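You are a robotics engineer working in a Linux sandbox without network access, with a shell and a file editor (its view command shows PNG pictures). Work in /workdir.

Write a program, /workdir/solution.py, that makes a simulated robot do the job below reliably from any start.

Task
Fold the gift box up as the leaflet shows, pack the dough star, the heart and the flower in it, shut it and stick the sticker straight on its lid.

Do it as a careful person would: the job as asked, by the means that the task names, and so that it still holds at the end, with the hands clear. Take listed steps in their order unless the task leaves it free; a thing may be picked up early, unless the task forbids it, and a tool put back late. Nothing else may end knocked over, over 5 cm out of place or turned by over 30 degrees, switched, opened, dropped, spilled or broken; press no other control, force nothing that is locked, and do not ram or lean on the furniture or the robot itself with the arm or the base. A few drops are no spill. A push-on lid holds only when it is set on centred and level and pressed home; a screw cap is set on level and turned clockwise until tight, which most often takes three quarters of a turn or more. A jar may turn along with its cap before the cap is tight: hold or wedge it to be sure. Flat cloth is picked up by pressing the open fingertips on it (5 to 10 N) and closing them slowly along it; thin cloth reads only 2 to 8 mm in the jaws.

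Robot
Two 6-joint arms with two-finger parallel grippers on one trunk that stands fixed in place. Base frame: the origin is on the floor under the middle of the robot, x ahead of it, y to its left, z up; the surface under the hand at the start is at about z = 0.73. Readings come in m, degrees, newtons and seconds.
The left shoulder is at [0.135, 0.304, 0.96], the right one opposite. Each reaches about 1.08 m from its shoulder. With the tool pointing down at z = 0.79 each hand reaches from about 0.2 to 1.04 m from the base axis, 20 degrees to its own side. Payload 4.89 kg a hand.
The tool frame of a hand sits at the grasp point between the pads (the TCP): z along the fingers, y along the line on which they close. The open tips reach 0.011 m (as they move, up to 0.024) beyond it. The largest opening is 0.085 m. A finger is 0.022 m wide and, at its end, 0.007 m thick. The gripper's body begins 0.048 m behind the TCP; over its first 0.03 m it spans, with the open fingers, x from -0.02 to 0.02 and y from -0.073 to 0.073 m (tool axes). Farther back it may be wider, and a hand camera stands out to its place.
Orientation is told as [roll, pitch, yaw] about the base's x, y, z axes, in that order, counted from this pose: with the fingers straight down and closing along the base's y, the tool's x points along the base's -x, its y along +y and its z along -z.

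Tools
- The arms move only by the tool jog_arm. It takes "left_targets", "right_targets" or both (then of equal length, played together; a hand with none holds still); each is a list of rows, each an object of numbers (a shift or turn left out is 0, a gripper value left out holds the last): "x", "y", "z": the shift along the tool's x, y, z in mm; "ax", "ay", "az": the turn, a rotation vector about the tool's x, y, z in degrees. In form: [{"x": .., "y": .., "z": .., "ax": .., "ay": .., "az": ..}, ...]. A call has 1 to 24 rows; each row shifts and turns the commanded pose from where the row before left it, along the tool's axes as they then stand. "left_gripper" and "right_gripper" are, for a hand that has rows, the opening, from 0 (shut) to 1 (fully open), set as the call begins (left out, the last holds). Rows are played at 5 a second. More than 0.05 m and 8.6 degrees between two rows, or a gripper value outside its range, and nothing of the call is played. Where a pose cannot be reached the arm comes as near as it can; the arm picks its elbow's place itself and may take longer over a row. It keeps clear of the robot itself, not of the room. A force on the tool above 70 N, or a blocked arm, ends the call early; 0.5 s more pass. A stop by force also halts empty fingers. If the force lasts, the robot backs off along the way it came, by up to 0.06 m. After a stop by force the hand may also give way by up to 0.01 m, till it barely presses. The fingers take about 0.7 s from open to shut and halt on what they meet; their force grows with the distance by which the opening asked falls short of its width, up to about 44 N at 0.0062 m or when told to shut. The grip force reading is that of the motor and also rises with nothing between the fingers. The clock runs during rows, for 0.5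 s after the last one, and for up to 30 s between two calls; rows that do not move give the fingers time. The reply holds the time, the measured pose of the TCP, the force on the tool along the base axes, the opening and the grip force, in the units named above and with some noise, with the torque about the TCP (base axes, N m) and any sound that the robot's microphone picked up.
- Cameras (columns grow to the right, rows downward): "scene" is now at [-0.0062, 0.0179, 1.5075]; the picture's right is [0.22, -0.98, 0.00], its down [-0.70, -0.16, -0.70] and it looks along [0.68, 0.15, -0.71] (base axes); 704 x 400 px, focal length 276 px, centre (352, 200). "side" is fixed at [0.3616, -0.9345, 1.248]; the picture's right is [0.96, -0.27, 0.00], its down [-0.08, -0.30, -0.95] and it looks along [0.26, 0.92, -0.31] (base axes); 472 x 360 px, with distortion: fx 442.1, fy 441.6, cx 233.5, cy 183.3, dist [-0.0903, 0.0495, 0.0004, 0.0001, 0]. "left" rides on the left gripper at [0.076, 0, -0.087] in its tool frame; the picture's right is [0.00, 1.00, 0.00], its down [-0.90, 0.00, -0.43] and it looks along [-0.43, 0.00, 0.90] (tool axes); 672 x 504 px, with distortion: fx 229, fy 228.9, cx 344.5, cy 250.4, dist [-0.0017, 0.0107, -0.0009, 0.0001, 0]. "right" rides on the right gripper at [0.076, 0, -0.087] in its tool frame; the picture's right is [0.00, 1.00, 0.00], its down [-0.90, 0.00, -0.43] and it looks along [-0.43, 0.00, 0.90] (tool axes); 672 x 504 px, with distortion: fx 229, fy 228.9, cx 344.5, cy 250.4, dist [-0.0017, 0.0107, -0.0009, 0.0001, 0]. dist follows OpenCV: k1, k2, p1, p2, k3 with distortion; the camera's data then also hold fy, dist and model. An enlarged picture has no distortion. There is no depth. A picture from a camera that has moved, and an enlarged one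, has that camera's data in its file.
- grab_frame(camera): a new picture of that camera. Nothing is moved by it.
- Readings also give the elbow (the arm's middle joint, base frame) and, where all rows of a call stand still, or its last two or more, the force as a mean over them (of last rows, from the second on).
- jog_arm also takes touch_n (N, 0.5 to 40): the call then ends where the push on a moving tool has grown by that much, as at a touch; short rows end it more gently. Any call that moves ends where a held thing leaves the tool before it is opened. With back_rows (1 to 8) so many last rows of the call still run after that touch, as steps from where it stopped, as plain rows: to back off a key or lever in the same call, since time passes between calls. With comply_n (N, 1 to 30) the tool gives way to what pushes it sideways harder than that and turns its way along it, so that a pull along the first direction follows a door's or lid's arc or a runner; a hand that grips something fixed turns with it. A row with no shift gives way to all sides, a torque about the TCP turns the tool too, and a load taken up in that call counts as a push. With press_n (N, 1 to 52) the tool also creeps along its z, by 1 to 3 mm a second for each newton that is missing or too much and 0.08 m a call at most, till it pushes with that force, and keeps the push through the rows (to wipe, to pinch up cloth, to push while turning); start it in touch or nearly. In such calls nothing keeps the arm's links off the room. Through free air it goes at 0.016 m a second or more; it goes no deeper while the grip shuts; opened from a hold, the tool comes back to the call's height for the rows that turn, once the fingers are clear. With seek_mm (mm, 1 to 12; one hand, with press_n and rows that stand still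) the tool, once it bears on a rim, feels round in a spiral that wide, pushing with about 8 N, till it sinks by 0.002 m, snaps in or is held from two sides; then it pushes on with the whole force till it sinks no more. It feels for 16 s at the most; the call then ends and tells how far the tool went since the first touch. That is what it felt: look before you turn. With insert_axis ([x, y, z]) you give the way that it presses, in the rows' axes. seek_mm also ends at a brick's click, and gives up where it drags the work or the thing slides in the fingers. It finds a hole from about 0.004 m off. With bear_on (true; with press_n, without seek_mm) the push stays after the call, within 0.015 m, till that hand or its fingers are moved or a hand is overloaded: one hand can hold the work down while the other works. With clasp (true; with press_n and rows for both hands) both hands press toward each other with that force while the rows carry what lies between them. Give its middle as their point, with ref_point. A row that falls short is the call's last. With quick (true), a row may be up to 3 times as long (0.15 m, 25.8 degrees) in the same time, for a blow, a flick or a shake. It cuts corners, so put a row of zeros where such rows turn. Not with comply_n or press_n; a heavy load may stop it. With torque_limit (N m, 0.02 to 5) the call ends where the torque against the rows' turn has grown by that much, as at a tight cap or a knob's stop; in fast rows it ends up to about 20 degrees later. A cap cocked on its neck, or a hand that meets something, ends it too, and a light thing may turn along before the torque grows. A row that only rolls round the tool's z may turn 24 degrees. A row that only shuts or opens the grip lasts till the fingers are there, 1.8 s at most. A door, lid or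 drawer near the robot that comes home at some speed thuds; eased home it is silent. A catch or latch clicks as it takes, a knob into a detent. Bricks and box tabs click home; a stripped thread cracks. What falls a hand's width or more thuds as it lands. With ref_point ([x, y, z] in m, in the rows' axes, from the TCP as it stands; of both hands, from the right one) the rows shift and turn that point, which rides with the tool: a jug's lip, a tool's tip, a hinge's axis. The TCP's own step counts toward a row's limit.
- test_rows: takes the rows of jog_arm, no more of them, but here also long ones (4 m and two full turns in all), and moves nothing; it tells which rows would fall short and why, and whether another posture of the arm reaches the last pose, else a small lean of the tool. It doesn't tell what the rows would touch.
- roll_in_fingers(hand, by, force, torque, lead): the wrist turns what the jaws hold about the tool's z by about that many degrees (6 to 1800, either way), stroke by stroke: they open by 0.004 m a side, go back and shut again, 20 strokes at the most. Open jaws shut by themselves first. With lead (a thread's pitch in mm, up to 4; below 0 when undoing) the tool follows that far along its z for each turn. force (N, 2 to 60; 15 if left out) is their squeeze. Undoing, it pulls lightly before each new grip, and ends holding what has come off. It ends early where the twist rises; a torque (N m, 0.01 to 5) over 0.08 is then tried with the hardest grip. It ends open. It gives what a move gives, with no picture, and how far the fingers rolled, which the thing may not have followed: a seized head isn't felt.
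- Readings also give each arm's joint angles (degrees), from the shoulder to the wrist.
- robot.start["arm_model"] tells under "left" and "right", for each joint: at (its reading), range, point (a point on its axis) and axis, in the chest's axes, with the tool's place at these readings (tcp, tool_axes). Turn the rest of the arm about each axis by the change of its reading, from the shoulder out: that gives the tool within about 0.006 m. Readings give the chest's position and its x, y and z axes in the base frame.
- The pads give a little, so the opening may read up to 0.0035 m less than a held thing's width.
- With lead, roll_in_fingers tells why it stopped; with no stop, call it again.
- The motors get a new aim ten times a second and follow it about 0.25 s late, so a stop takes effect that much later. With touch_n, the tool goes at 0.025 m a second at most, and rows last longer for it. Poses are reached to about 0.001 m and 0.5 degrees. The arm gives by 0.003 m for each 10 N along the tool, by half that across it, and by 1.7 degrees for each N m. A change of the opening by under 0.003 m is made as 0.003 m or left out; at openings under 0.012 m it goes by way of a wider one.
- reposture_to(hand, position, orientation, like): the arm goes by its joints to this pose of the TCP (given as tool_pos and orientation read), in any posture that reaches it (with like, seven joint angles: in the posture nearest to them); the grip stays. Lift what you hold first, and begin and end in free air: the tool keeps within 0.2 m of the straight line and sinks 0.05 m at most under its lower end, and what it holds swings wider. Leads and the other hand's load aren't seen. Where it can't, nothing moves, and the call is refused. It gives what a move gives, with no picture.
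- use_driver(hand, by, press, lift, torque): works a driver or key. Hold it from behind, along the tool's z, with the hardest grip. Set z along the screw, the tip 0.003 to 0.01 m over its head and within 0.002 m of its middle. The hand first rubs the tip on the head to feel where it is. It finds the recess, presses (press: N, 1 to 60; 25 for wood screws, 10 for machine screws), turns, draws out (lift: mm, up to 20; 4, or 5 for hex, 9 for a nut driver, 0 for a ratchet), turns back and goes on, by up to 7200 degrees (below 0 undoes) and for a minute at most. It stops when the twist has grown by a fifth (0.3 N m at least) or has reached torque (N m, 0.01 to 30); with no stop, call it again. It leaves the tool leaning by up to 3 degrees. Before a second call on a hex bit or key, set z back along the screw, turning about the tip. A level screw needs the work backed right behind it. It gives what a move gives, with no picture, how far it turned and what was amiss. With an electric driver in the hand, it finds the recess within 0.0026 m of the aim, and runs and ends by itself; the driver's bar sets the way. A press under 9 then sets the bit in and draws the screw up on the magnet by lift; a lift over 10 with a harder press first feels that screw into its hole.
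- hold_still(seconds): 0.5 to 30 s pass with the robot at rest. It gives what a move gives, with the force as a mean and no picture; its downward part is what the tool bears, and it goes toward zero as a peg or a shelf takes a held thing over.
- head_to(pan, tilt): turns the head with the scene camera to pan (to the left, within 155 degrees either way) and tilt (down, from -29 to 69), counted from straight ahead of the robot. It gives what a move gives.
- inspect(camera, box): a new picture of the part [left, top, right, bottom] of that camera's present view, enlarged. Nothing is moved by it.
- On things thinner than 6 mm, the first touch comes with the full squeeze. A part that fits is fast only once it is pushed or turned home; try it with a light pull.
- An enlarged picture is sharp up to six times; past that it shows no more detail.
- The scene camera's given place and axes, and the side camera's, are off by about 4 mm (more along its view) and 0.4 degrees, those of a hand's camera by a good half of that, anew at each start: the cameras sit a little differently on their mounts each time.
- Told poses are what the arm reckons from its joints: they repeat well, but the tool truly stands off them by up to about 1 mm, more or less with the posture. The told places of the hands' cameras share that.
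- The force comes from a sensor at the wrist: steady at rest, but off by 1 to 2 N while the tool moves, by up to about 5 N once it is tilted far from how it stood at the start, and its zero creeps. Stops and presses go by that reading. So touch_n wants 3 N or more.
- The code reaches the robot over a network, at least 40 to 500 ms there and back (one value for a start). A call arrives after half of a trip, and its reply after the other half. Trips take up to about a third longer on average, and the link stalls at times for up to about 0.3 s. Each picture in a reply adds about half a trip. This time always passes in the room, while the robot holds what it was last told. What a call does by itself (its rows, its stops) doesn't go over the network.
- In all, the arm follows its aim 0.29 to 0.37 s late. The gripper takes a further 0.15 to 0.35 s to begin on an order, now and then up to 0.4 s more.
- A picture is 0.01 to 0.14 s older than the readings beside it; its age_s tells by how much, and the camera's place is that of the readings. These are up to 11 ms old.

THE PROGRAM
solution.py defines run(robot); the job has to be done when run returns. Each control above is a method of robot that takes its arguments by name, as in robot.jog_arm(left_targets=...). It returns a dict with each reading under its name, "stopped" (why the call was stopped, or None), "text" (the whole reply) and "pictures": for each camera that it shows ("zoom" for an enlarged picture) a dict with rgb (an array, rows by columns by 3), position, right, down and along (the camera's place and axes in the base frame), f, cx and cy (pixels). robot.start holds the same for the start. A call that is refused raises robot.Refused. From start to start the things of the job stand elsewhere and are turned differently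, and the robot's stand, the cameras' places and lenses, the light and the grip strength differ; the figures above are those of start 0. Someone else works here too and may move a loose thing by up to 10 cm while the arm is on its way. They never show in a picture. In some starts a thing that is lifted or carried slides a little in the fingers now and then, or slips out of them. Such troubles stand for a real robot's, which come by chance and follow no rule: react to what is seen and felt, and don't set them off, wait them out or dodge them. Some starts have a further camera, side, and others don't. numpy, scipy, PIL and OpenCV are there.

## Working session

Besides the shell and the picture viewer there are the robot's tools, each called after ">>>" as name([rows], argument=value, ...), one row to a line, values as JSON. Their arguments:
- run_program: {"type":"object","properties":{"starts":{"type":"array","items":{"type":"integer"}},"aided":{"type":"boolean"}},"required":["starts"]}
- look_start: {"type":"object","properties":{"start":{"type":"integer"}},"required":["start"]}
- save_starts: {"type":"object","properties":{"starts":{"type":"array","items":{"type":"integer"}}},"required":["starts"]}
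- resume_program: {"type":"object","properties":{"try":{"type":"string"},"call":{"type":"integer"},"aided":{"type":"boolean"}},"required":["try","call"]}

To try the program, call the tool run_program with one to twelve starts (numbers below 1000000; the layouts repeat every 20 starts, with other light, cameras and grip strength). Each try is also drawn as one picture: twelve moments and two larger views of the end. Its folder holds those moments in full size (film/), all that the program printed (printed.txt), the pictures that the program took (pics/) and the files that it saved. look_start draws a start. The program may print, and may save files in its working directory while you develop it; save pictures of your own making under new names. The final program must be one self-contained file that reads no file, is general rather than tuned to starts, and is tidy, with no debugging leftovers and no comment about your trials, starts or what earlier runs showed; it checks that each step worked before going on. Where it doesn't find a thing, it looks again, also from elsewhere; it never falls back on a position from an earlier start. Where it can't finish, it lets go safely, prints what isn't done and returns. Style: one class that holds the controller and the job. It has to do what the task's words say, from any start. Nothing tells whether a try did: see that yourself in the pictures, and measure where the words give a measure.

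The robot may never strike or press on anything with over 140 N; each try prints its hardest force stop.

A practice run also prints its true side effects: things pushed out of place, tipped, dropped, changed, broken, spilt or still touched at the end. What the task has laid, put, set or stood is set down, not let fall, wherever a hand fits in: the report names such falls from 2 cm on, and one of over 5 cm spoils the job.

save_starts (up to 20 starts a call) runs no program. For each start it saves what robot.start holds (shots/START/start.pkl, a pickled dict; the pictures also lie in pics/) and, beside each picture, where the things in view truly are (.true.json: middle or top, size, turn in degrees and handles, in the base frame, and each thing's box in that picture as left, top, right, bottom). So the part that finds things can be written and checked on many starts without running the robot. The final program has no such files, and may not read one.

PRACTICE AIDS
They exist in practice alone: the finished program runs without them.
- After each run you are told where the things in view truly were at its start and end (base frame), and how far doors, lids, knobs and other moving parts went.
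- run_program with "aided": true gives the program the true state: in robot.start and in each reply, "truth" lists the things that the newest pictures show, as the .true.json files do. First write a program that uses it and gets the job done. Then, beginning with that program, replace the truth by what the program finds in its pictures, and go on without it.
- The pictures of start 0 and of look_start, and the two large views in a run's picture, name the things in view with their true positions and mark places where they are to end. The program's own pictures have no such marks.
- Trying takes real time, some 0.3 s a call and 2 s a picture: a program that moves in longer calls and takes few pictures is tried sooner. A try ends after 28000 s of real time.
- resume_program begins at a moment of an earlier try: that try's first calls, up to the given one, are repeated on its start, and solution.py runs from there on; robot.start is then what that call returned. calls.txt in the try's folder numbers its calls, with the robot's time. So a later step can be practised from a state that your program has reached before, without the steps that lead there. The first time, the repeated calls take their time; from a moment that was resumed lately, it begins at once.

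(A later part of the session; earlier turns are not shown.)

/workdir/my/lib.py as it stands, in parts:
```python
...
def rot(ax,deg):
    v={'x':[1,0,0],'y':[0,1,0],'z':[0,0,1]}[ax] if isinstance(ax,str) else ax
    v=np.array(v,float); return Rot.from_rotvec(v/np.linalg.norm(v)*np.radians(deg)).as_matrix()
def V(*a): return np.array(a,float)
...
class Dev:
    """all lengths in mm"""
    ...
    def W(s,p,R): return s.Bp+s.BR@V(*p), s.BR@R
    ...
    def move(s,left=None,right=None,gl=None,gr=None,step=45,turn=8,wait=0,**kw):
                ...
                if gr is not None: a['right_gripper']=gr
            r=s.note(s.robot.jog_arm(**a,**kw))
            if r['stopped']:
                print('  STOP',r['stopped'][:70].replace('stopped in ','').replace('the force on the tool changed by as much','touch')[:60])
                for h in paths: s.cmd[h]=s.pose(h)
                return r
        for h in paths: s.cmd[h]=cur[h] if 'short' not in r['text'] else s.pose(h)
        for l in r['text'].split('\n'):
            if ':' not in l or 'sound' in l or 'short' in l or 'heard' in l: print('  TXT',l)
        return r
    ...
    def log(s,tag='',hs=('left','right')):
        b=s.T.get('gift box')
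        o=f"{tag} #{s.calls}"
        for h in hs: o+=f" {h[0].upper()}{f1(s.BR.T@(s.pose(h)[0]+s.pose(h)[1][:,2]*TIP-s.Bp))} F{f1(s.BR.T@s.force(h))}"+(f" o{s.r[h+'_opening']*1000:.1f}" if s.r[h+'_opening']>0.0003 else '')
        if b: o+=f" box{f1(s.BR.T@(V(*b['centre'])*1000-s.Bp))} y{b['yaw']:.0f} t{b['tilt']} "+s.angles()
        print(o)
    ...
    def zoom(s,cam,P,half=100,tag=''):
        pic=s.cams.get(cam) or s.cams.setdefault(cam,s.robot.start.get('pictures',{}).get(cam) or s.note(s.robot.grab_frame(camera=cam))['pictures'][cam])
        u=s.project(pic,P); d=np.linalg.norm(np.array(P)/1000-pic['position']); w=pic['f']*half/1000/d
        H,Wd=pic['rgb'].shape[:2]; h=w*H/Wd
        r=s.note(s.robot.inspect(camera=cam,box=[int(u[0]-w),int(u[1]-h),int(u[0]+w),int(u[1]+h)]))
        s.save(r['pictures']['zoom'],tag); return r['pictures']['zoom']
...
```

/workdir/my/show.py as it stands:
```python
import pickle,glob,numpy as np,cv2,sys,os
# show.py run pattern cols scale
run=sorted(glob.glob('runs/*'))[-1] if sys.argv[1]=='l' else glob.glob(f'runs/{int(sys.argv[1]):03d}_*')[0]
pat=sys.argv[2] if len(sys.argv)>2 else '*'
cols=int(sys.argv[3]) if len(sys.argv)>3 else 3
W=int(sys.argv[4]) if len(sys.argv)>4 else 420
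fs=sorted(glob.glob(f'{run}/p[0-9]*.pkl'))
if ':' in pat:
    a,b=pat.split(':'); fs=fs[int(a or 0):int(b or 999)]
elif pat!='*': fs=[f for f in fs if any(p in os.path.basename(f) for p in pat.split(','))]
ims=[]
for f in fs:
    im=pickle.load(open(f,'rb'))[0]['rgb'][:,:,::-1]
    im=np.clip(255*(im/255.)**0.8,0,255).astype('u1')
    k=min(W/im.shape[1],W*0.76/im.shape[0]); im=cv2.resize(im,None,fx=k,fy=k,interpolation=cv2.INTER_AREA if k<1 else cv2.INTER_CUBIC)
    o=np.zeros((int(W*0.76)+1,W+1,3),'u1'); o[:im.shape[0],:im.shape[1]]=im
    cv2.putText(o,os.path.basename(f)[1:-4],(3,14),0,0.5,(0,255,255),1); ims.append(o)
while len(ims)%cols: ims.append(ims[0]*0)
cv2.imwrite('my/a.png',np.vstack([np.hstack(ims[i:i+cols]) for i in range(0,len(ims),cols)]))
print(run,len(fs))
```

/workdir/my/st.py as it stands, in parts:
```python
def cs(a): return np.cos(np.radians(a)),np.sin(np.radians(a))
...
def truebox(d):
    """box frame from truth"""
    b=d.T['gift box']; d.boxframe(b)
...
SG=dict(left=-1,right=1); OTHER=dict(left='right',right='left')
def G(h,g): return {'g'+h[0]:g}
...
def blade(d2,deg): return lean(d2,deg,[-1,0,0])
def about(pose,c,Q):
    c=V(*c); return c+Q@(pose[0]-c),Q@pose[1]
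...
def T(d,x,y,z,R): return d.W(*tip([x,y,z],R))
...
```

>>> run_program(starts=[3], aided=true)

```text
start 3: the program ran to its end; ended at 152 s after 76 calls; force stops 0; side effects: home box front is still touched; picture: runs/022_start3/film.png
truly, at the start (base frame, m): gift box middle [0.649, 0.024, 0.731], turned -80.0 degrees; dough star middle [0.665, 0.351, 0.739], turned -47.0 degrees; gift box inside top [0.653, 0.024, 0.733], turned -80.0 degrees; heart middle [0.76, 0.276, 0.739], turned -90.0 degrees; flower middle [0.918, 0.359, 0.739], turned -170.0 degrees; sticker middle [0.847, -0.273, 0.805], turned -109.0 degrees; gift box right front ear middle [0.585, -0.098, 0.731], turned to -0.0 degrees (shut 90.0, open 0.0); gift box front wall middle [0.566, 0.01, 0.731], turned to 0.0 degrees (shut 90.0, open 0.0); gift box right outer wall middle [0.668, -0.091, 0.731], turned to -0.0 degrees (shut 90.0, open 0.0); gift box right wall top middle [0.673, -0.121, 0.731], turned to 0.0 degrees (shut 90.0, open 0.0); gift box right inner wall middle [0.678, -0.151, 0.731], turned to 0.0 degrees (shut 90.0, open 0.0); leg piece middle [0.629, 0.499, 0.735], turned 25.0 degrees; gift box right back ear middle [0.748, -0.071, 0.731], turned to 0.0 degrees (shut 90.0, open 0.0); dough bead middle [0.71, 0.485, 0.748], turned 90.0 degrees; gift box left front ear middle [0.549, 0.118, 0.731], turned to -0.0 degrees (shut 90.0, open 0.0); gift box back wall middle [0.732, 0.038, 0.731], turned to -0.0 degrees (shut 90.0, open 0.0)
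truly, at the end (base frame, m): gift box middle [0.6, 0.002, 0.732], turned -87.0 degrees; dough star middle [0.665, 0.351, 0.739], turned -47.0 degrees; gift box inside top [0.604, 0.003, 0.733], turned -87.0 degrees; heart middle [0.76, 0.276, 0.739], turned -90.0 degrees; flower middle [0.918, 0.359, 0.739], turned -170.0 degrees; sticker middle [0.847, -0.273, 0.805], turned -109.0 degrees; gift box front wall middle [0.543, 0.0, 0.759], turned to 89.6 degrees (shut 90.0, open 0.0); gift box right front ear middle [0.572, -0.08, 0.758], turned to 98.5 degrees (shut 90.0, open 0.0); gift box right outer wall middle [0.606, -0.113, 0.732], turned to 0.1 degrees (shut 90.0, open 0.0); gift box right back ear middle [0.649, -0.08, 0.766], turned to 91.0 degrees (shut 90.0, open 0.0); gift box left front ear middle [0.564, 0.082, 0.758], turned to 99.1 degrees (shut 90.0, open 0.0); gift box right wall top middle [0.607, -0.144, 0.732], turned to -0.2 degrees (shut 90.0, open 0.0); gift box back wall middle [0.668, 0.006, 0.757], turned to 66.2 degrees (shut 90.0, open 0.0); gift box left inner wall middle [0.591, 0.179, 0.733], turned to 0.5 degrees (shut 90.0, open 0.0); gift box left lid wing middle [0.696, 0.105, 0.833], turned to 0.3 degrees (shut 90.0, open 0.0); gift box left wall top middle [0.592, 0.149, 0.732], turned to 1.0 degrees (shut 90.0, open 0.0)
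truly, parts that move: gift box right front ear turns from 90 (shut) to 0 (open) degrees: -0 at the start, -8.1 to 172 on the way, 98.5 at the end; gift box front wall turns from 90 (shut) to 0 (open) degrees: 0 at the start, 0 to 138.6 on the way, 89.6 at the end; gift box right outer wall turns from 90 (shut) to 0 (open) degrees: -0 at the start, -0 to 1.1 on the way, 0.1 at the end; gift box right wall top turns from 90 (shut) to 0 (open) degrees: 0 at the start, -0.3 to 0 on the way, -0.2 at the end; gift box right inner wall turns from 90 (shut) to 0 (open) degrees: 0 at the start, 0 to 0.3 on the way, 0.3 at the end; gift box right back ear turns from 90 (shut) to 0 (open) degrees: 0 at the start, -1.1 to 159.2 on the way, 91 at the end; gift box left front ear turns from 90 (shut) to 0 (open) degrees: -0 at the start, -8.1 to 172 on the way, 99.1 at the end; gift box back wall turns from 90 (shut) to 0 (open) degrees: -0 at the start, -0 to 83.8 on the way, 66.2 at the end
```

```bash
cd /workdir && my/l; python3 my/show.py l '*' 4 400
```

```text
press #2 L(-150.2,0.0,2.6) F(-0.5,-0.8,6.9) R(150.3,0.5,3.2) F(1.2,-1.3,6.4) box(0.0,0.0,2.0) y-80 t0 
drag #3 L(-150.7,1.0,2.6) F(-0.7,1.2,7.3) R(149.2,2.1,3.0) F(-1.6,3.0,6.4) box(-3.0,11.0,2.0) y-88 t0 liw=1 lwT=-1
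up #4 L(-150.4,-0.4,59.8) F(0.3,-0.0,0.2) R(150.2,0.1,59.2) F(0.2,0.3,-0.5) box(-3.0,10.0,2.0) y-88 t0 liw=1 lwT=-1
  bear None []
hold #6 L(-15.2,77.4,6.3) F(-1.5,-7.3,29.0) R(24.9,-114.2,-20.1) F(1.3,-1.3,0.6) box(0.0,0.0,2.0) y-88 t0 lwT=-1
25 #7 L(-15.0,78.4,6.4) F(-1.3,-4.5,30.3) R(25.0,-100.3,54.1) F(1.4,-3.2,-0.6) box(1.2,6.0,23.0) y-88 t23 bw=23 fw=5 low=2 lwT=-1
64 #8 L(-14.9,79.1,6.7) F(-0.7,-3.1,31.7) R(25.3,-24.8,135.3) F(1.3,-2.2,-1.0) box(1.1,32.0,52.0) y-88 t62 bw=61 fw=5 lbe=-1 low=3 lwT=-1
rel #9 L(-14.8,79.1,6.2) F(-1.0,-2.7,29.6) R(24.9,-150.1,40.0) F(1.4,-0.1,0.0) box(1.2,6.0,24.0) y-88 t23 bw=23 fw=1 low=3 lwT=-1
over #11 L(-21.8,15.2,60.4) F(0.8,0.8,0.6) R(25.1,-149.6,39.7) F(1.1,-0.8,0.2) box(1.2,7.0,24.0) y-88 t23 bw=23 fw=1 liw=1 low=1 lwT=-1 row=1
  bear None []
hold #13 L(-21.7,15.4,7.5) F(-0.5,-6.7,29.6) R(25.2,-150.0,39.9) F(1.1,-0.6,0.1) box(1.1,2.0,1.0) y-88 t0 bw=23 fw=1 liw=1 low=1 lwT=-1 row=1
under #14 L(-22.8,13.4,7.5) F(-0.2,-7.0,29.8) R(24.1,-116.4,-19.9) F(0.9,-0.6,0.4) box(0.0,0.0,1.0) y-88 t0 bw=23 fw=1 liw=1 low=1 lwT=-1 row=1
lift #15 L(-23.0,16.2,7.5) F(-0.4,0.2,29.5) R(24.5,-97.9,19.7) F(1.6,-2.5,-2.9) box(0.1,3.0,1.0) y-87 t0 bw=23 fw=41 low=1 lwT=-1
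85 #16 L(-23.0,16.3,7.4) F(0.1,0.6,29.4) R(24.4,-74.7,43.1) F(-0.5,-2.6,-1.5) box(0.1,3.0,1.0) y-87 t0 bw=23 fw=80 low=1 lwT=-1
142 #17 L(-22.9,13.7,7.5) F(-0.6,1.0,29.3) R(24.0,-33.1,34.2) F(-2.3,-5.0,4.8) box(0.0,0.0,1.0) y-87 t0 bw=23 fw=138 lfe=-7 lwT=-1 rfe=-7
rel #19 L(-22.8,13.8,7.5) F(-0.2,1.4,29.5) R(24.7,-100.0,119.9) F(0.8,0.4,0.2) box(0.0,0.0,1.0) y-87 t0 bw=23 fw=81 lfe=-1 lwT=-1 rfe=-1
  bear None []
hold #22 L(-120.2,-14.3,6.6) F(0.8,-1.4,23.7) o35.2 R(110.1,240.7,45.1) F(1.5,0.2,0.5) box(0.0,0.0,2.0) y-87 t0 bw=23 fw=81 lfe=-1 lwT=1
under #23 L(-120.3,-14.3,6.6) F(1.3,-1.2,21.1) o35.2 R(55.3,243.6,21.7) F(4.3,2.1,0.8) box(0.1,1.0,5.0) y-87 t2 bw=21 fw=81 lbe=1 lfe=-1 low=2 lwT=1
b70 #24 L(-120.4,-14.3,6.6) F(0.4,-1.0,21.3) o35.2 R(54.2,142.0,165.3) F(1.3,1.4,-0.5) box(0.1,1.0,5.0) y-87 t2 fw=81 lfe=-1 low=2 lwT=1 L=9 Tf=1
b120 #25 L(-120.4,-14.3,6.7) F(0.4,-0.6,21.5) o35.2 R(54.2,-22.7,167.4) F(1.1,2.1,-0.1) box(0.1,1.0,2.0) y-87 t0 fw=81 lbe=-1 lfe=-1 lwT=1 L=9 Tf=1
b135 #26 L(-120.4,-14.3,6.7) F(0.6,-0.5,21.3) o35.2 R(54.3,-63.2,140.7) F(1.0,1.3,0.8) box(0.1,1.0,2.0) y-87 t0 lbe=-1 lfe=-1 lwT=1 L=8 rfe=-1 Tf=1
b143 #27 L(-120.4,-14.3,6.7) F(0.6,-1.2,21.5) o35.2 R(54.6,-82.1,121.3) F(1.3,1.8,1.3) box(0.1,1.0,2.0) y-87 t0 lbe=-1 lfe=-1 lwT=1 L=10 rfe=-1 Tf=1
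b147 #28 L(-120.4,-14.3,6.7) F(0.6,-1.1,21.5) o35.2 R(54.2,-90.2,111.4) F(0.4,0.9,1.4) box(0.1,1.0,2.0) y-87 t0 lbe=-3 lfe=-1 lwT=1 L=13 rfe=-1 Tf=2
rel #31 L(-120.4,-14.2,6.7) F(0.8,-0.9,21.6) o34.9 R(159.4,158.5,156.5) F(1.5,0.1,0.3) box(0.1,1.0,2.0) y-87 t0 bw=79 fw=81 lbe=-1 lfe=-1 lwT=1 L=1
  STOP row 2 (left hand): the held thing left the tool; the comman
pinch #37 L(-29.9,-57.9,17.3) F(-0.2,0.9,0.8) o2.9 R(199.4,-49.8,199.3) F(0.9,0.6,0.0) box(-1.1,-0.9,2.0) y-87 t0 bw=78 fw=90 lbe=-1 lfe=-1 lwT=1 L=1 rfe=-1
behind #38 R(108.8,-85.3,21.2) F(1.7,0.6,0.3) box(0.0,0.0,2.0) y-87 t0 bw=76 fw=90 lbe=-1 lfe=-1 lwT=1 rfe=-1
135 #39 R(74.0,-23.5,22.3) F(2.4,1.2,0.0) box(0.0,0.0,2.0) y-87 t0 bw=75 fw=90 lfe=-1 rbe=-1 rfe=124
150 #40 R(64.8,-28.0,22.2) F(1.8,1.7,0.3) box(0.0,0.0,2.0) y-87 t0 bw=75 fw=90 lfe=-1 rbe=-1 rfe=144
165 #41 R(57.8,-35.0,22.4) F(1.7,2.3,0.1) box(0.0,0.0,2.0) y-87 t0 bw=75 fw=90 lfe=-1 lwT=1 rbe=-1 rfe=160
175 #42 R(54.3,-41.3,22.1) F(1.9,2.5,0.9) box(1.0,-0.1,2.0) y-87 t0 bw=75 fw=90 lfe=-1 lwT=1 rbe=-1 rfe=172
rel #45 R(191.3,-17.6,121.9) F(0.7,0.8,-0.2) box(0.0,0.0,2.0) y-87 t0 bw=74 fw=90 lbe=-1 lfe=-1 lwT=1 rfe=99
behind #46 R(109.3,87.2,22.3) F(1.5,0.9,0.4) box(0.0,0.0,2.0) y-87 t0 fw=90 lfe=-1 lwT=1 rbe=-1 rfe=99
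135 #47 R(73.6,24.7,22.6) F(2.9,-0.4,0.4) box(0.0,0.0,2.0) y-87 t0 bw=83 fw=90 lfe=-1 rbe=122 rfe=99
150 #48 R(64.9,28.7,22.5) F(1.9,-0.8,0.7) box(0.0,0.0,2.0) y-87 t0 bw=77 fw=90 lfe=-1 rbe=136 rfe=99
165 #49 R(57.7,36.2,21.4) F(2.0,-0.6,0.7) box(0.0,0.0,2.0) y-87 t0 bw=73 fw=90 lfe=-1 L=1 rbe=150 rfe=99
175 #50 R(54.3,43.2,21.7) F(1.7,-1.3,0.1) box(0.1,1.0,2.0) y-87 t0 bw=67 fw=90 lfe=-1 L=1 rbe=159 rfe=99
rel #53 R(190.4,19.3,121.6) F(1.1,0.2,-0.1) box(0.0,0.0,2.0) y-87 t0 bw=67 fw=90 lbe=-1 lfe=-1 lwT=1 rfe=99
pinch #59 L(-219.9,-50.4,200.2) F(0.0,0.5,0.7) o33.9 R(30.1,-56.9,16.6) F(1.3,0.1,0.4) o2.9 box(0.0,0.0,2.0) y-87 t0 bw=67 fw=90 lfe=-1 rbe=91 rfe=98
behind #60 L(-108.7,-87.1,22.5) F(0.2,0.8,1.3) box(1.0,-0.1,2.0) y-87 t0 bw=67 fw=90 lfe=-1 lwT=1 rbe=91 rfe=98
135 #61 L(-73.2,-24.8,22.3) F(-0.5,1.3,0.5) box(1.0,-0.1,2.0) y-87 t0 bw=67 fw=90 lbe=-1 lfe=126 lwT=1 rbe=91 rfe=98
150 #62 L(-64.3,-28.7,22.3) F(-0.6,1.9,0.7) box(1.0,-0.1,2.0) y-87 t0 bw=68 fw=90 lbe=-1 lfe=144 lwT=1 rbe=91 rfe=98
165 #63 L(-57.0,-36.2,22.4) F(0.3,1.9,0.8) box(1.0,-0.1,2.0) y-87 t0 bw=68 fw=90 lbe=-1 lfe=162 lwT=1 rbe=91 rfe=98
175 #64 L(-53.6,-41.9,22.5) F(0.3,3.1,0.2) box(0.9,-1.1,2.0) y-87 t0 bw=68 fw=90 lbe=-1 lfe=172 lwT=1 rbe=91 rfe=98
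rel #67 L(-190.8,-18.1,122.4) F(1.2,0.3,0.4) box(1.0,-0.1,2.0) y-87 t0 bw=68 fw=90 lfe=99 lwT=1 rbe=91 rfe=98
behind #68 L(-108.6,85.9,22.6) F(0.6,1.2,1.6) box(1.0,-0.1,2.0) y-87 t0 fw=90 lbe=-1 lfe=99 lwT=1 rbe=91 rfe=98
135 #69 L(-73.4,23.8,22.3) F(-1.1,-0.3,1.1) box(1.0,-0.1,2.0) y-87 t0 bw=84 fw=90 lbe=122 lfe=99 lwT=1 rfe=98
150 #70 L(-64.1,27.7,22.2) F(-1.2,-0.4,0.8) box(1.0,-0.1,2.0) y-87 t0 bw=78 fw=90 lbe=136 lfe=99 lwT=1 rbe=91 rfe=98
165 #71 L(-57.0,35.8,22.6) F(-0.7,-1.1,0.8) box(1.0,-0.1,2.0) y-87 t0 bw=71 fw=90 lbe=149 lfe=99 lwT=1 rbe=91 rfe=98
175 #72 L(-53.9,42.0,22.6) F(-0.4,-1.3,0.7) box(1.0,-0.1,2.0) y-87 t0 bw=66 fw=90 lbe=157 lfe=99 lwT=1 rbe=91 rfe=98
rel #75 L(-190.8,18.2,123.0) F(0.8,1.4,0.1) box(1.0,-0.1,2.0) y-87 t0 bw=66 fw=90 lfe=99 rbe=91 rfe=98
runs/022_start3 7
```

View /workdir/my/a.png

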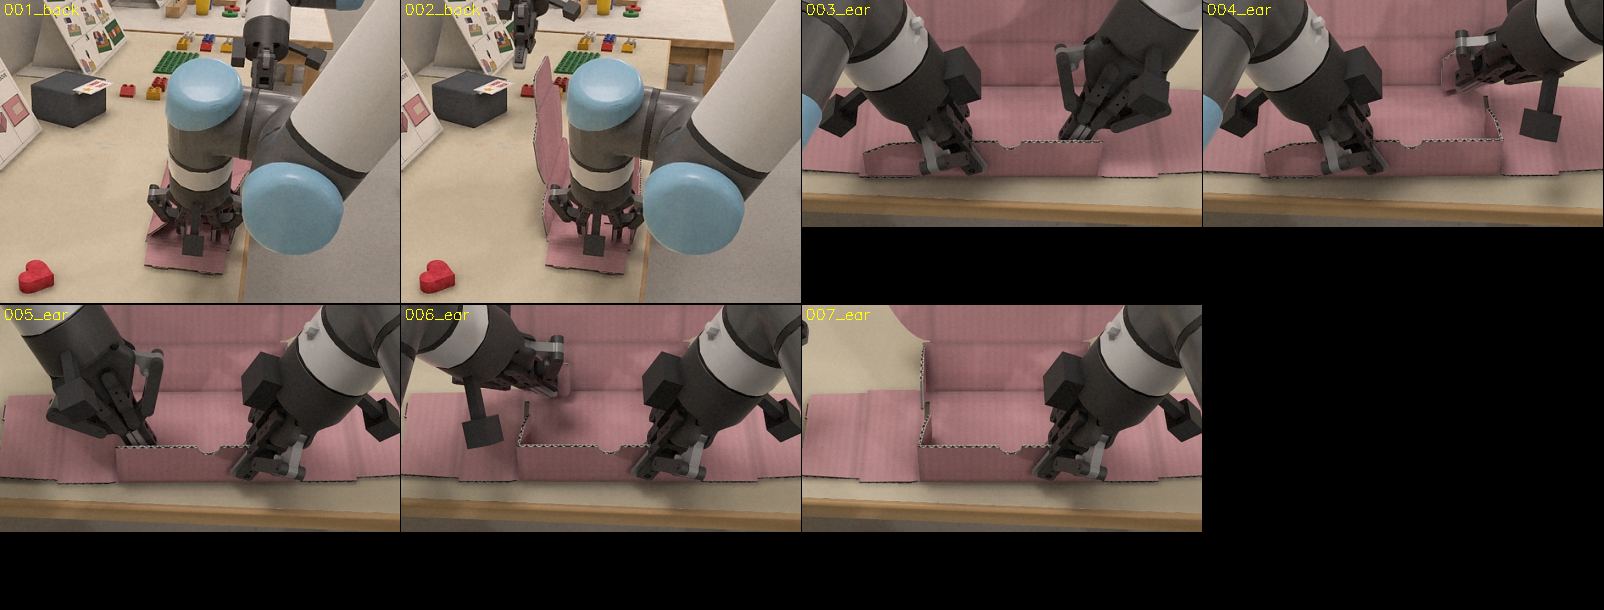

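```bash
cd /workdir && cat >> my/st.py <<'E'
def st_roll(d,h,deg=50):
    """pinching hand h rolls the box on to the opposite side flap"""
    sg=-SG[h]; truebox(d)
    p,R=d.cmd[h]; q=(d.BR.T@(p-d.Bp)+V(0,0,4),d.BR.T@R)
    at=lambda a:d.W(*about(q,[sg*88,0,4],rot('y',sg*a)))
    d.move(**{h:[at(a) for a in np.linspace(0,deg,7)]},wait=1); d.log('rolled',[h])
    d.zoom('scene',d.Bp+V(0,0,30),250,'roll')
    d.move(**{h:[at(a) for a in np.linspace(deg,0,7)]+[(p,R)]},wait=1); d.log('back',[h])
def st_side(d,h):
    sg=SG[h]; truebox(d)
    P=lambda u,z,t:T(d,sg*u,0,z,blade((sg,0),t))
    def at(a):
        c,s=cs(a); t=35-(a-12)*0.4; ct,st=cs(t)
        e=V(88+115.5*c,1.5+115.5*s)+18*V(-st,-ct)+14*V(ct,-st)
        return P(e[0],max(e[1],7),t)
    d.move(**{h:[P(240,100,35),P(225,10,35),at(12)]},**G(h,0)); d.log('under',[h])
    d.move(**{h:[at(a) for a in (20,30,40,50,60,70)]}); d.log('70',[h])
    g=45
    def A(u,z): return P(u+7+g/2,z+3,0)      # outer back corner of the inner finger
    d.move(**{h:[A(135,95),A(135,95)]},**G(h,(g+2)/85),wait=2); d.log('open',[h])
    d.move(**{h:[A(115,98),A(95,100)]}); d.log('90',[h])
    def roll(b):
        c,s=cs(b); return A(88-45*s+1.5*c,56.5+45*c+1.5*s)
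    for b in (30,60,90):
        d.move(**{h:[roll(b-15),roll(b)]}); d.log(f'b{b}',[h])
    d.zoom('scene',d.Bp+V(0,0,30),200,'side')
    for z in (45,32,20):
        d.move(**{h:A(43,z)},step=8); d.log(f'z{z}',[h])
    d.zoom('scene',d.Bp+V(0,0,30),200,'side')
    for g,u in ((33,77),(22,81),(0,84.5)):
        d.move(**{h:P(u,20,0)}); d.move(**{h:P(u,20,0)},**G(h,(g+2)/85 if g else 0),wait=4); d.log(f'g{g}',[h])
    d.zoom('scene',d.Bp+V(0,0,30),200,'side')
    d.move(**{h:P(u,20,0)},**G(h,0.4),wait=4); d.log('open',[h])
    d.move(**{h:[P(u,100,0),P(200,160,10)]}); d.log('away',[h])
    d.zoom('scene',d.Bp+V(0,0,30),200,'side')
E
cat > my/e3.py <<'E'
def run(robot):
    d=Dev(robot); truebox(d)
    d.move(left=T(d,-300,0,200,blade((-1,0),30)))
    st_roll(d,'right'); st_side(d,'left')
E
sed -i "s/if ':' not in l or 'sound' in l/if ':' not in l or 'sound' in l or 'click' in l/" my/lib.py; my/b
```

```text
(no output)
```

>>> resume_program(try="022_start3", call=75, aided=true)

```text
start 3: the program ran to its end; ended at 200 s after 27 calls; force stops 0; side effects: home box front is still touched; picture: runs/023_start3/film.png
truly, at the start (base frame, m): gift box middle [0.649, 0.024, 0.731], turned -80.0 degrees; dough star middle [0.665, 0.351, 0.739], turned -47.0 degrees; gift box inside top [0.653, 0.024, 0.733], turned -80.0 degrees; heart middle [0.76, 0.276, 0.739], turned -90.0 degrees; flower middle [0.918, 0.359, 0.739], turned -170.0 degrees; sticker middle [0.847, -0.273, 0.805], turned -109.0 degrees; gift box right front ear middle [0.585, -0.098, 0.731], turned to -0.0 degrees (shut 90.0, open 0.0); gift box front wall middle [0.566, 0.01, 0.731], turned to 0.0 degrees (shut 90.0, open 0.0); gift box right outer wall middle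 [0.668, -0.091, 0.731], turned to -0.0 degrees (shut 90.0, open 0.0); gift box right wall top middle [0.673, -0.121, 0.731], turned to 0.0 degrees (shut 90.0, open 0.0); gift box right inner wall middle [0.678, -0.151, 0.731], turned to 0.0 degrees (shut 90.0, open 0.0); leg piece middle [0.629, 0.499, 0.735], turned 25.0 degrees; gift box right back ear middle [0.748, -0.071, 0.731], turned to 0.0 degrees (shut 90.0, open 0.0); dough bead middle [0.71, 0.485, 0.748], turned 90.0 degrees; gift box left front ear middle [0.549, 0.118, 0.731], turned to -0.0 degrees (shut 90.0, open 0.0); gift box back wall middle [0.732, 0.038, 0.731], turned to -0.0 degrees (shut 90.0, open 0.0)
truly, at the end (base frame, m): gift box middle [0.6, 0.003, 0.732], turned -87.0 degrees; dough star middle [0.665, 0.351, 0.739], turned -47.0 degrees; gift box inside top [0.604, 0.004, 0.733], turned -87.0 degrees; heart middle [0.76, 0.276, 0.739], turned -90.0 degrees; flower middle [0.918, 0.359, 0.739], turned -170.0 degrees; sticker middle [0.847, -0.273, 0.805], turned -109.0 degrees; gift box front wall middle [0.543, 0.0, 0.759], turned to 89.7 degrees (shut 90.0, open 0.0); gift box right front ear middle [0.572, -0.08, 0.758], turned to 98.4 degrees (shut 90.0, open 0.0); gift box right outer wall middle [0.606, -0.113, 0.732], turned to 0.1 degrees (shut 90.0, open 0.0); gift box right back ear middle [0.647, -0.079, 0.765], turned to 91.0 degrees (shut 90.0, open 0.0); gift box left front ear middle [0.564, 0.082, 0.758], turned to 99.1 degrees (shut 90.0, open 0.0); gift box right wall top middle [0.608, -0.143, 0.732], turned to -0.2 degrees (shut 90.0, open 0.0); gift box left inner wall middle [0.592, 0.144, 0.802], turned to 2.2 degrees (shut 90.0, open 0.0); gift box back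 wall middle [0.666, 0.007, 0.757], turned to 68.6 degrees (shut 90.0, open 0.0); gift box right inner wall middle [0.61, -0.174, 0.732], turned to 0.2 degrees (shut 90.0, open 0.0); gift box left outer wall middle [0.594, 0.11, 0.752], turned to 48.4 degrees (shut 90.0, open 0.0)
truly, parts that move: gift box right front ear turns from 90 (shut) to 0 (open) degrees: -0 at the start, -8.1 to 172 on the way, 98.4 at the end; gift box front wall turns from 90 (shut) to 0 (open) degrees: 0 at the start, 0 to 138.6 on the way, 89.7 at the end; gift box right outer wall turns from 90 (shut) to 0 (open) degrees: -0 at the start, -0 to 1.1 on the way, 0.1 at the end; gift box right wall top turns from 90 (shut) to 0 (open) degrees: 0 at the start, -0.3 to 0 on the way, -0.2 at the end; gift box right inner wall turns from 90 (shut) to 0 (open) degrees: 0 at the start, 0 to 0.3 on the way, 0.2 at the end; gift box right back ear turns from 90 (shut) to 0 (open) degrees: 0 at the start, -1.1 to 159.2 on the way, 91 at the end; gift box left front ear turns from 90 (shut) to 0 (open) degrees: -0 at the start, -8.1 to 172 on the way, 99.1 at the end; gift box back wall turns from 90 (shut) to 0 (open) degrees: -0 at the start, -0 to 83.8 on the way, 68.6 at the end
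```

```bash
cd /workdir && my/l; python3 my/show.py l '*' 3 500
```

```text
rolled #2 R(-25.2,-56.6,105.9) F(0.3,-0.4,0.3) o2.9 box(-33.1,-0.3,73.0) y-87 t49 bw=67 fw=90 lbe=89 lfe=98 low=45 rbe=91 rfe=98
back #5 R(29.8,-56.5,16.9) F(0.3,0.4,1.6) o2.9 box(0.0,0.0,2.0) y-87 t0 bw=68 fw=90 lbe=89 lfe=98 low=20 rbe=91 rfe=98
under #6 L(-202.8,-0.6,7.0) F(0.8,1.0,0.8) box(0.0,0.0,2.0) y-87 t0 bw=68 fw=90 lfe=98 liw=1 low=20 lwT=1 rbe=91 rfe=98
70 #7 L(-138.1,-0.6,89.3) F(-0.7,0.0,0.4) box(0.0,0.0,2.0) y-87 t0 fw=90 lbe=89 lfe=98 liw=7 low=62 lwT=8 rbe=91 rfe=98
open #8 L(-164.7,-0.1,98.9) F(-1.2,-0.8,1.4) o48.0 box(1.0,-0.1,1.0) y-87 t0 fw=90 lfe=98 liw=8 low=55 lwT=9 rbe=91 rfe=98
90 #9 L(-125.2,-0.2,103.3) F(-1.5,-0.2,2.7) o49.3 box(1.0,-0.1,1.0) y-87 t0 fw=90 lbe=89 lfe=98 liw=12 low=67 lwT=13 rbe=91 rfe=98
b30 #10 L(-95.5,-0.5,100.1) F(-1.1,0.3,3.4) o50.6 box(0.0,0.0,2.0) y-87 t0 fw=90 lbe=89 lfe=98 liw=14 low=78 lwT=15 rbe=91 rfe=98
b60 #11 L(-80.1,-0.7,82.8) F(-1.4,-0.1,1.4) o50.9 box(0.0,0.0,2.0) y-87 t0 fw=90 lbe=89 lfe=98 liw=6 low=73 lwT=18 rbe=91 rfe=98
b90 #12 L(-72.7,-0.8,60.4) F(-1.3,-0.3,1.2) o48.0 box(0.0,0.0,2.0) y-87 t0 fw=90 lbe=89 lfe=98 liw=2 low=82 lwT=14 rbe=91 rfe=98
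z45 #14 L(-73.0,-1.0,48.4) F(-1.0,0.3,1.7) o47.7 box(0.0,0.0,2.0) y-87 t0 fw=90 lbe=89 lfe=98 liw=2 low=82 lwT=12 rbe=91 rfe=98
z32 #15 L(-73.6,-0.5,41.6) F(-2.9,-4.6,17.3) o48.3 box(0.0,0.0,1.0) y-87 t0 bw=68 fw=90 lbe=89 lfe=98 liw=3 low=81 lwT=14 rfe=98
z20 #16 L(-75.2,-0.3,40.2) F(-7.9,-10.5,41.7) o50.6 box(0.0,0.0,2.0) y-87 t0 bw=68 fw=90 lbe=89 lfe=98 liw=6 low=79 lwT=17 rfe=98
g33 #19 L(-79.5,0.2,40.8) F(-10.4,-9.3,49.0) o38.4 box(1.0,-0.1,2.0) y-87 t0 fw=90 lbe=89 lfe=98 liw=4 low=80 lwT=15 rbe=91 rfe=98
g22 #21 L(-82.8,1.3,41.9) F(-9.4,-7.1,51.2) o30.1 box(2.0,0.9,2.0) y-88 t0 fw=90 lbe=89 lfe=98 liw=2 low=81 lwT=11 rbe=91 rfe=98
g0 #23 L(-85.6,2.1,42.5) F(-7.7,-6.9,52.5) o3.8 box(2.0,0.9,2.0) y-88 t0 fw=89 lbe=92 lfe=109 liw=-8 low=91 lwT=2 rbe=91 rfe=98
open #25 L(-89.6,1.2,36.0) F(-14.6,-4.2,39.2) o38.4 box(2.0,-0.1,2.0) y-88 t0 fw=90 lbe=90 lfe=99 liw=14 low=67 lwT=27 rbe=91 rfe=98
away #26 L(-200.1,-0.4,159.9) F(0.6,-0.4,0.3) o33.9 box(0.0,0.0,1.0) y-87 t0 bw=69 fw=90 lfe=99 liw=2 low=48 rbe=91 rfe=98
runs/023_start3 5
```

View /workdir/my/a.png

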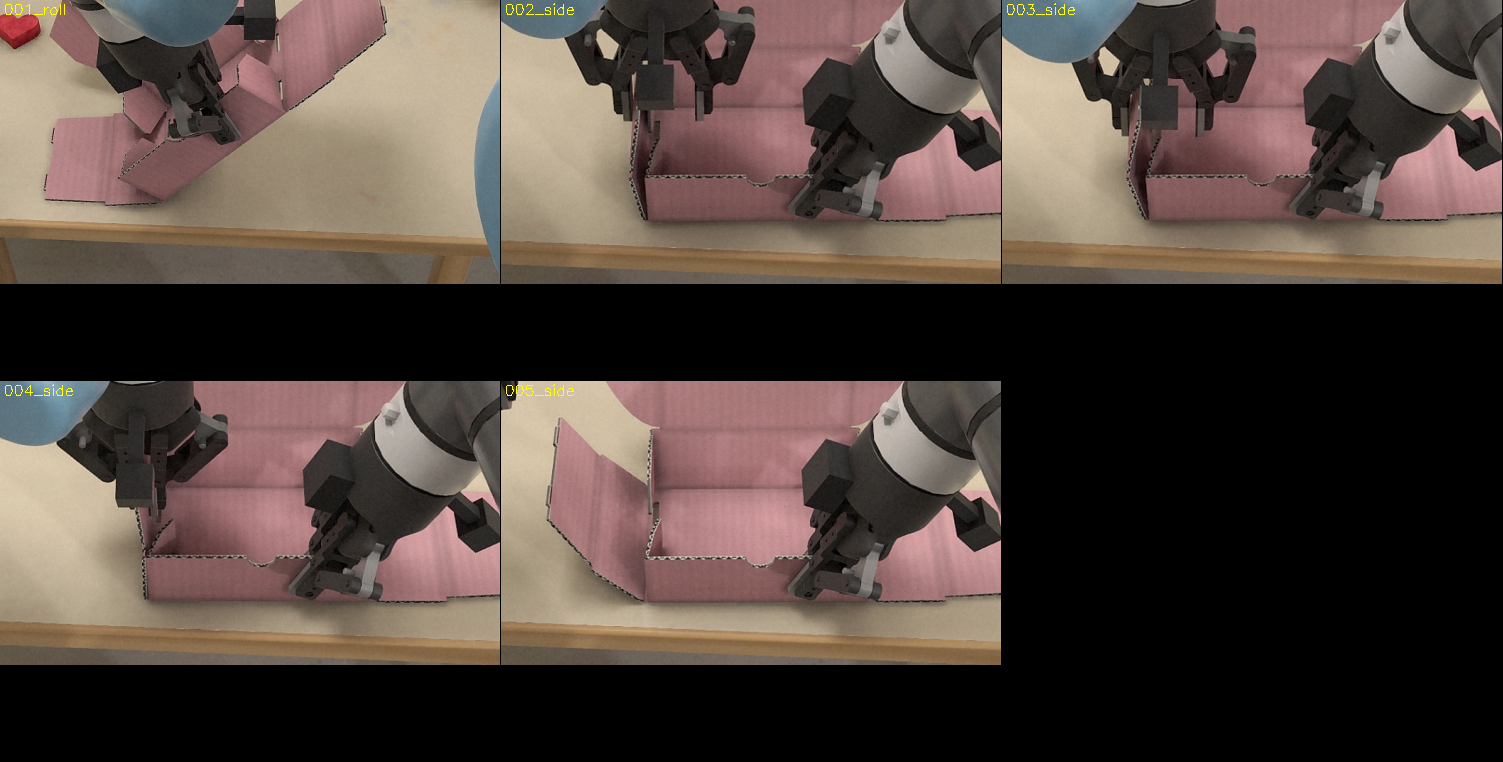

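```bash
cd /workdir && python3 - <<'E'
s=open('my/st.py').read()
a=s.index('def st_side'); b=s.index("    for z in (45,32,20)")
s=s[:a]+'''def st_side(d,h):
    sg=SG[h]; truebox(d)
    P=lambda u,z,t:T(d,sg*u,0,z,blade((sg,0),t))
    def at(a):
        c,s=cs(a); t=max(0,40-(a-12)*0.5); ct,st=cs(t)
        e=V(88+115.5*c,1.5+115.5*s)+24*V(-st,-ct)+14*V(ct,-st)
        return P(e[0],max(e[1],7),t)
    d.move(**{h:[P(240,100,35),P(225,10,35),at(12)]},**G(h,0)); d.log('under',[h])
    d.move(**{h:[at(a) for a in (20,30,40,50,60,70,80)]}); d.log('80',[h])
    g=48
    def A(u,z): return P(u+7+g/2,z-2.5,0)      # outer back corner of the inner finger
    d.move(**{h:[P(145,86,0)]}); d.log('back',[h])
    d.move(**{h:[A(120,86)]},**G(h,g/85),wait=3); d.log('open',[h])
    d.move(**{h:[A(108,90),A(95,93)]}); d.log('90',[h])
    def roll(b):
        c,s=cs(b); r=37+b/15; return A(88-r*s+1.5*c,56.5+r*c+1.5*s)
    for b in (30,60,90):
        d.move(**{h:[roll(b-15),roll(b)]}); d.log(f'b{b}',[h])
    d.zoom('scene',d.Bp+V(0,0,30),200,'side')
'''+s[b:]
open('my/st.py','w').write(s)
E
cat > my/e3.py <<'E'
def run(robot):
    d=Dev(robot); truebox(d)
    st_side(d,'left')
E
my/b
```

```text
(no output)
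```

```bash
cd /workdir && sed -n '74,84p' runs/023_start3/calls.txt
```

```text
74 148.8 s inspect
75 151.3 s jog_arm
76 153.0 s jog_arm
77 156.8 s jog_arm
78 157.0 s grab_frame
79 157.3 s inspect
80 161.2 s jog_arm
81 163.5 s jog_arm
82 165.5 s jog_arm
83 167.4 s jog_arm
84 168.6 s jog_arm
```

>>> resume_program(try="023_start3", call=80, aided=true)

```text
start 3: the program ran to its end; ended at 204 s after 24 calls; force stops 0; side effects: home box front is still touched; picture: runs/024_start3/film.png
truly, at the start (base frame, m): gift box middle [0.649, 0.024, 0.731], turned -80.0 degrees; dough star middle [0.665, 0.351, 0.739], turned -47.0 degrees; gift box inside top [0.653, 0.024, 0.733], turned -80.0 degrees; heart middle [0.76, 0.276, 0.739], turned -90.0 degrees; flower middle [0.918, 0.359, 0.739], turned -170.0 degrees; sticker middle [0.847, -0.273, 0.805], turned -109.0 degrees; gift box right front ear middle [0.585, -0.098, 0.731], turned to -0.0 degrees (shut 90.0, open 0.0); gift box front wall middle [0.566, 0.01, 0.731], turned to 0.0 degrees (shut 90.0, open 0.0); gift box right outer wall middle [0.668, -0.091, 0.731], turned to -0.0 degrees (shut 90.0, open 0.0); gift box right wall top middle [0.673, -0.121, 0.731], turned to 0.0 degrees (shut 90.0, open 0.0); gift box right inner wall middle [0.678, -0.151, 0.731], turned to 0.0 degrees (shut 90.0, open 0.0); leg piece middle [0.629, 0.499, 0.735], turned 25.0 degrees; gift box right back ear middle [0.748, -0.071, 0.731], turned to 0.0 degrees (shut 90.0, open 0.0); dough bead middle [0.71, 0.485, 0.748], turned 90.0 degrees; gift box left front ear middle [0.549, 0.118, 0.731], turned to -0.0 degrees (shut 90.0, open 0.0); gift box back wall middle [0.732, 0.038, 0.731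], turned to -0.0 degrees (shut 90.0, open 0.0)
truly, at the end (base frame, m): gift box middle [0.6, 0.007, 0.732], turned -87.0 degrees; dough star middle [0.665, 0.351, 0.739], turned -47.0 degrees; gift box inside top [0.604, 0.007, 0.733], turned -87.0 degrees; heart middle [0.76, 0.276, 0.739], turned -90.0 degrees; flower middle [0.918, 0.359, 0.739], turned -170.0 degrees; sticker middle [0.847, -0.273, 0.805], turned -109.0 degrees; gift box front wall middle [0.543, 0.003, 0.759], turned to 89.3 degrees (shut 90.0, open 0.0); gift box right front ear middle [0.573, -0.076, 0.758], turned to 98.4 degrees (shut 90.0, open 0.0); gift box left inner wall middle [0.594, 0.11, 0.797], turned to 64.5 degrees (shut 90.0, open 0.0); gift box left wall top middle [0.593, 0.13, 0.778], turned to 27.5 degrees (shut 90.0, open 0.0); gift box left lid wing middle [0.683, 0.109, 0.838], turned to 0.3 degrees (shut 90.0, open 0.0); gift box right outer wall middle [0.607, -0.109, 0.732], turned to 0.3 degrees (shut 90.0, open 0.0); gift box left back ear middle [0.636, 0.095, 0.764], turned to 88.1 degrees (shut 90.0, open 0.0); gift box left front ear middle [0.563, 0.086, 0.758], turned to 98.8 degrees (shut 90.0, open 0.0); gift box left outer wall middle [0.594, 0.112, 0.753], turned to 50.7 degrees (shut 90.0, open 0.0); gift box right back ear middle [0.646, -0.075, 0.764], turned to 90.9 degrees (shut 90.0, open 0.0)
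truly, parts that move: gift box right front ear turns from 90 (shut) to 0 (open) degrees: -0 at the start, -0 to 98.5 on the way, 98.4 at the end; gift box front wall turns from 90 (shut) to 0 (open) degrees: 0 at the start, 0 to 89.8 on the way, 89.3 at the end; gift box right outer wall turns from 90 (shut) to 0 (open) degrees: -0 at the start, -0 to 0.3 on the way, 0.3 at the end; gift box right wall top turns from 90 (shut) to 0 (open) degrees: 0 at the start, -0.2 to 0 on the way, -0.2 at the end; gift box right inner wall turns from 90 (shut) to 0 (open) degrees: 0 at the start, 0 to 0.3 on the way, 0.2 at the end; gift box right back ear turns from 90 (shut) to 0 (open) degrees: 0 at the start, 0 to 91 on the way, 90.9 at the end; gift box left front ear turns from 90 (shut) to 0 (open) degrees: -0 at the start, -0 to 99.3 on the way, 98.8 at the end; gift box back wall turns from 90 (shut) to 0 (open) degrees: -0 at the start, -0 to 73.1 on the way, 73.1 at the end
```

```bash
cd /workdir && my/l; python3 my/show.py l '*' 4 400
```

```text
under #1 L(-196.6,-0.0,7.5) F(0.8,0.9,1.0) box(0.0,0.0,2.0) y-87 t0 bw=68 fw=90 lfe=98 liw=1 low=20 lwT=1 rbe=91 rfe=98
80 #2 L(-119.8,-0.4,90.5) F(-1.4,0.1,0.2) box(0.0,0.0,2.0) y-87 t0 fw=90 lbe=89 lfe=98 liw=7 low=73 lwT=8 rbe=91 rfe=98
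back #3 L(-144.4,-0.1,87.0) F(-0.5,-0.5,0.3) box(0.0,0.0,2.0) y-87 t0 fw=90 lbe=89 lfe=98 liw=5 low=63 lwT=5 rbe=91 rfe=98
open #4 L(-150.6,-0.1,84.2) F(0.3,0.1,0.4) o48.3 box(0.0,0.0,1.0) y-87 t0 fw=90 lbe=89 lfe=98 liw=5 low=73 lwT=6 rbe=91 rfe=98
90 #5 L(-125.7,-0.2,91.3) F(-0.7,0.1,0.2) o48.3 box(0.0,0.0,2.0) y-87 t0 fw=90 lbe=89 lfe=98 liw=4 low=87 lwT=5 rbe=91 rfe=98
b30 #6 L(-100.9,-0.0,89.4) F(-2.2,0.7,0.4) o48.3 box(1.0,-0.1,2.0) y-87 t0 fw=90 lbe=92 lfe=98 liw=13 low=91 lwT=16 rbe=91 rfe=98
b60 #7 L(-84.3,-0.0,77.5) F(-2.1,0.4,2.7) o48.6 box(1.0,-0.1,2.0) y-87 t0 fw=90 lbe=96 lfe=99 liw=13 low=91 lwT=39 rbe=91 rfe=98
b90 #8 L(-75.6,-0.2,58.3) F(-0.6,0.0,4.4) o49.3 box(0.0,0.0,1.0) y-87 t0 fw=90 lbe=101 lfe=99 liw=32 low=91 lwT=55 rbe=91 rfe=98
z45 #11 L(-73.1,-0.2,45.2) F(1.2,-0.3,5.4) o50.6 box(0.0,0.0,1.0) y-87 t0 bw=68 fw=90 lbe=97 lfe=99 liw=69 low=91 lwT=41 rfe=98
z32 #12 L(-71.5,-0.1,33.1) F(4.8,-0.8,7.3) o52.5 box(-1.0,0.1,2.0) y-87 t0 bw=68 fw=90 lbe=89 lfe=99 liw=91 low=88 lwT=33 rbe=91 rfe=98
z20 #13 L(-69.8,-0.4,23.2) F(9.7,-1.7,10.9) o55.0 box(-2.0,0.1,1.0) y-87 t0 bw=68 fw=90 lbe=89 lfe=99 liw=102 low=89 lwT=26 rbe=91 rfe=98
  STOP row 1 (left hand): the held thing left the tool; the comman
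g33 #16 L(-73.4,-0.7,25.1) F(10.3,-3.4,14.5) o53.1 box(-5.0,0.3,2.0) y-86 t0 bw=69 fw=89 lbe=89 lfe=99 liw=104 low=89 lwT=25 rbe=91 rfe=98
g22 #18 L(-76.0,-0.4,25.1) F(15.5,-4.1,13.4) o51.8 box(-7.0,0.4,2.0) y-86 t0 bw=70 fw=89 lbe=89 lfe=99 liw=107 low=89 lwT=25 rbe=91 rfe=98
g0 #20 L(-78.8,-0.7,25.7) F(18.3,-4.7,13.5) o49.6 box(-8.9,1.5,2.0) y-86 t0 bw=72 fw=89 lbe=89 lfe=99 liw=108 low=89 lwT=28 rbe=91 rfe=98
open #22 L(-76.2,-0.9,32.6) F(-2.8,-1.0,7.6) o41.3 box(-4.0,0.2,2.0) y-87 t0 bw=73 fw=89 lbe=89 lfe=99 liw=109 low=89 lwT=30 rfe=98
  STOP row 3 (left hand): the held thing left the tool; the comman
away #23 L(-94.5,-0.6,102.7) F(0.5,-0.0,0.4) o33.9 box(-3.0,0.2,2.0) y-87 t0 fw=89 lbe=88 lfe=99 liw=64 low=51 lwT=28 rbe=91 rfe=98
runs/024_start3 4
```

View /workdir/my/a.png

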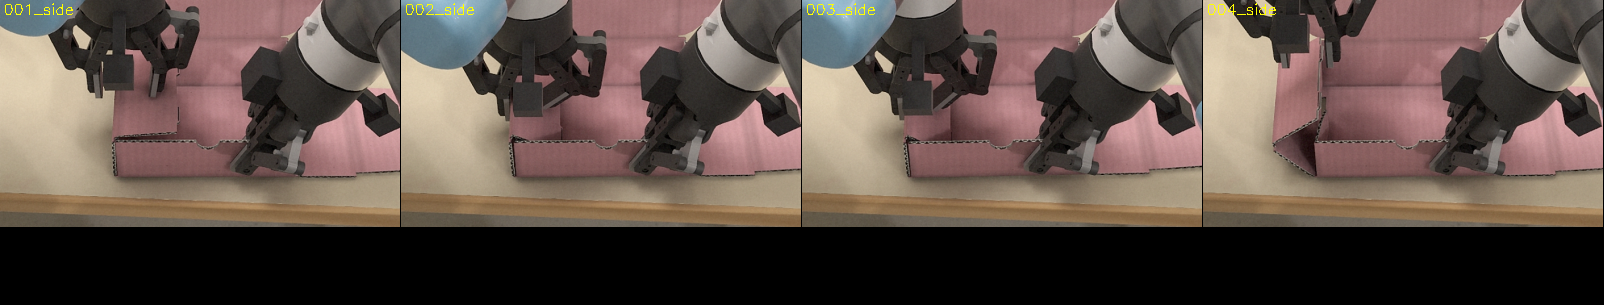

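```bash
cd /workdir
cat runs/017_start3/log.txt
```

```text
  bear None []
hold #2 L(-36.2,29.4,6.5) F(8.5,-6.5,24.8) R(22.0,-145.2,57.6) F(0.1,0.2,-0.1) box(-25.5,16.0,1.0) y-81 t0 fw=67
a128 #4 R(40.5,-41.7,38.6) F(0.6,-1.8,2.0) box(-25.3,16.9,1.0) y-81 t0 fw=109
rel #5 R(40.4,-100.3,33.8) F(0.2,0.5,0.1) box(-26.3,17.1,1.0) y-81 t0 fw=67
a128 #7 R(40.5,-41.7,38.1) F(-0.4,-2.0,1.4) box(-26.3,17.1,1.0) y-81 t0 fw=108
rel #8 R(40.5,-100.9,33.9) F(0.2,0.7,0.0) box(-26.3,17.1,1.0) y-81 t0 fw=67
a150 #9 R(40.5,-29.3,27.1) F(1.3,-1.7,4.7) box(-26.3,17.1,1.0) y-81 t0 fw=134
rel #10 R(40.4,-100.6,34.6) F(0.1,0.4,-0.2) box(-26.3,17.1,1.0) y-81 t0 fw=73
a165 #11 R(40.4,-24.6,21.7) F(1.7,-6.4,16.6) box(-27.3,17.3,1.0) y-81 t0 fw=145 lfe=-21 rfe=-21
rel #12 R(40.3,-100.7,34.0) F(0.1,0.6,0.0) box(-27.3,17.3,1.0) y-81 t0 fw=80 lfe=-8 rfe=-8
a178 #13 R(40.4,-22.2,15.7) F(1.7,-5.6,24.0) box(-27.3,17.3,1.0) y-81 t0 fw=155 lfe=-56 rfe=-56
rel #14 R(40.2,-100.2,34.2) F(0.8,0.1,-0.4) box(-27.3,17.3,1.0) y-81 t0 fw=86 lfe=-34 rfe=-34
a178 #16 R(40.2,-21.4,13.1) F(0.8,-3.6,18.4) box(-27.1,18.3,1.0) y-81 t0 fw=160 lfe=-75 rfe=-73
rel #17 R(40.9,-100.2,34.2) F(0.6,0.8,-0.3) box(-27.1,18.3,1.0) y-81 t0 fw=96 lfe=-43 rfe=-42
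20s #18 box(-27.1,18.3,1.0) y-81 t0 fw=96 lfe=-43 rfe=-42
```

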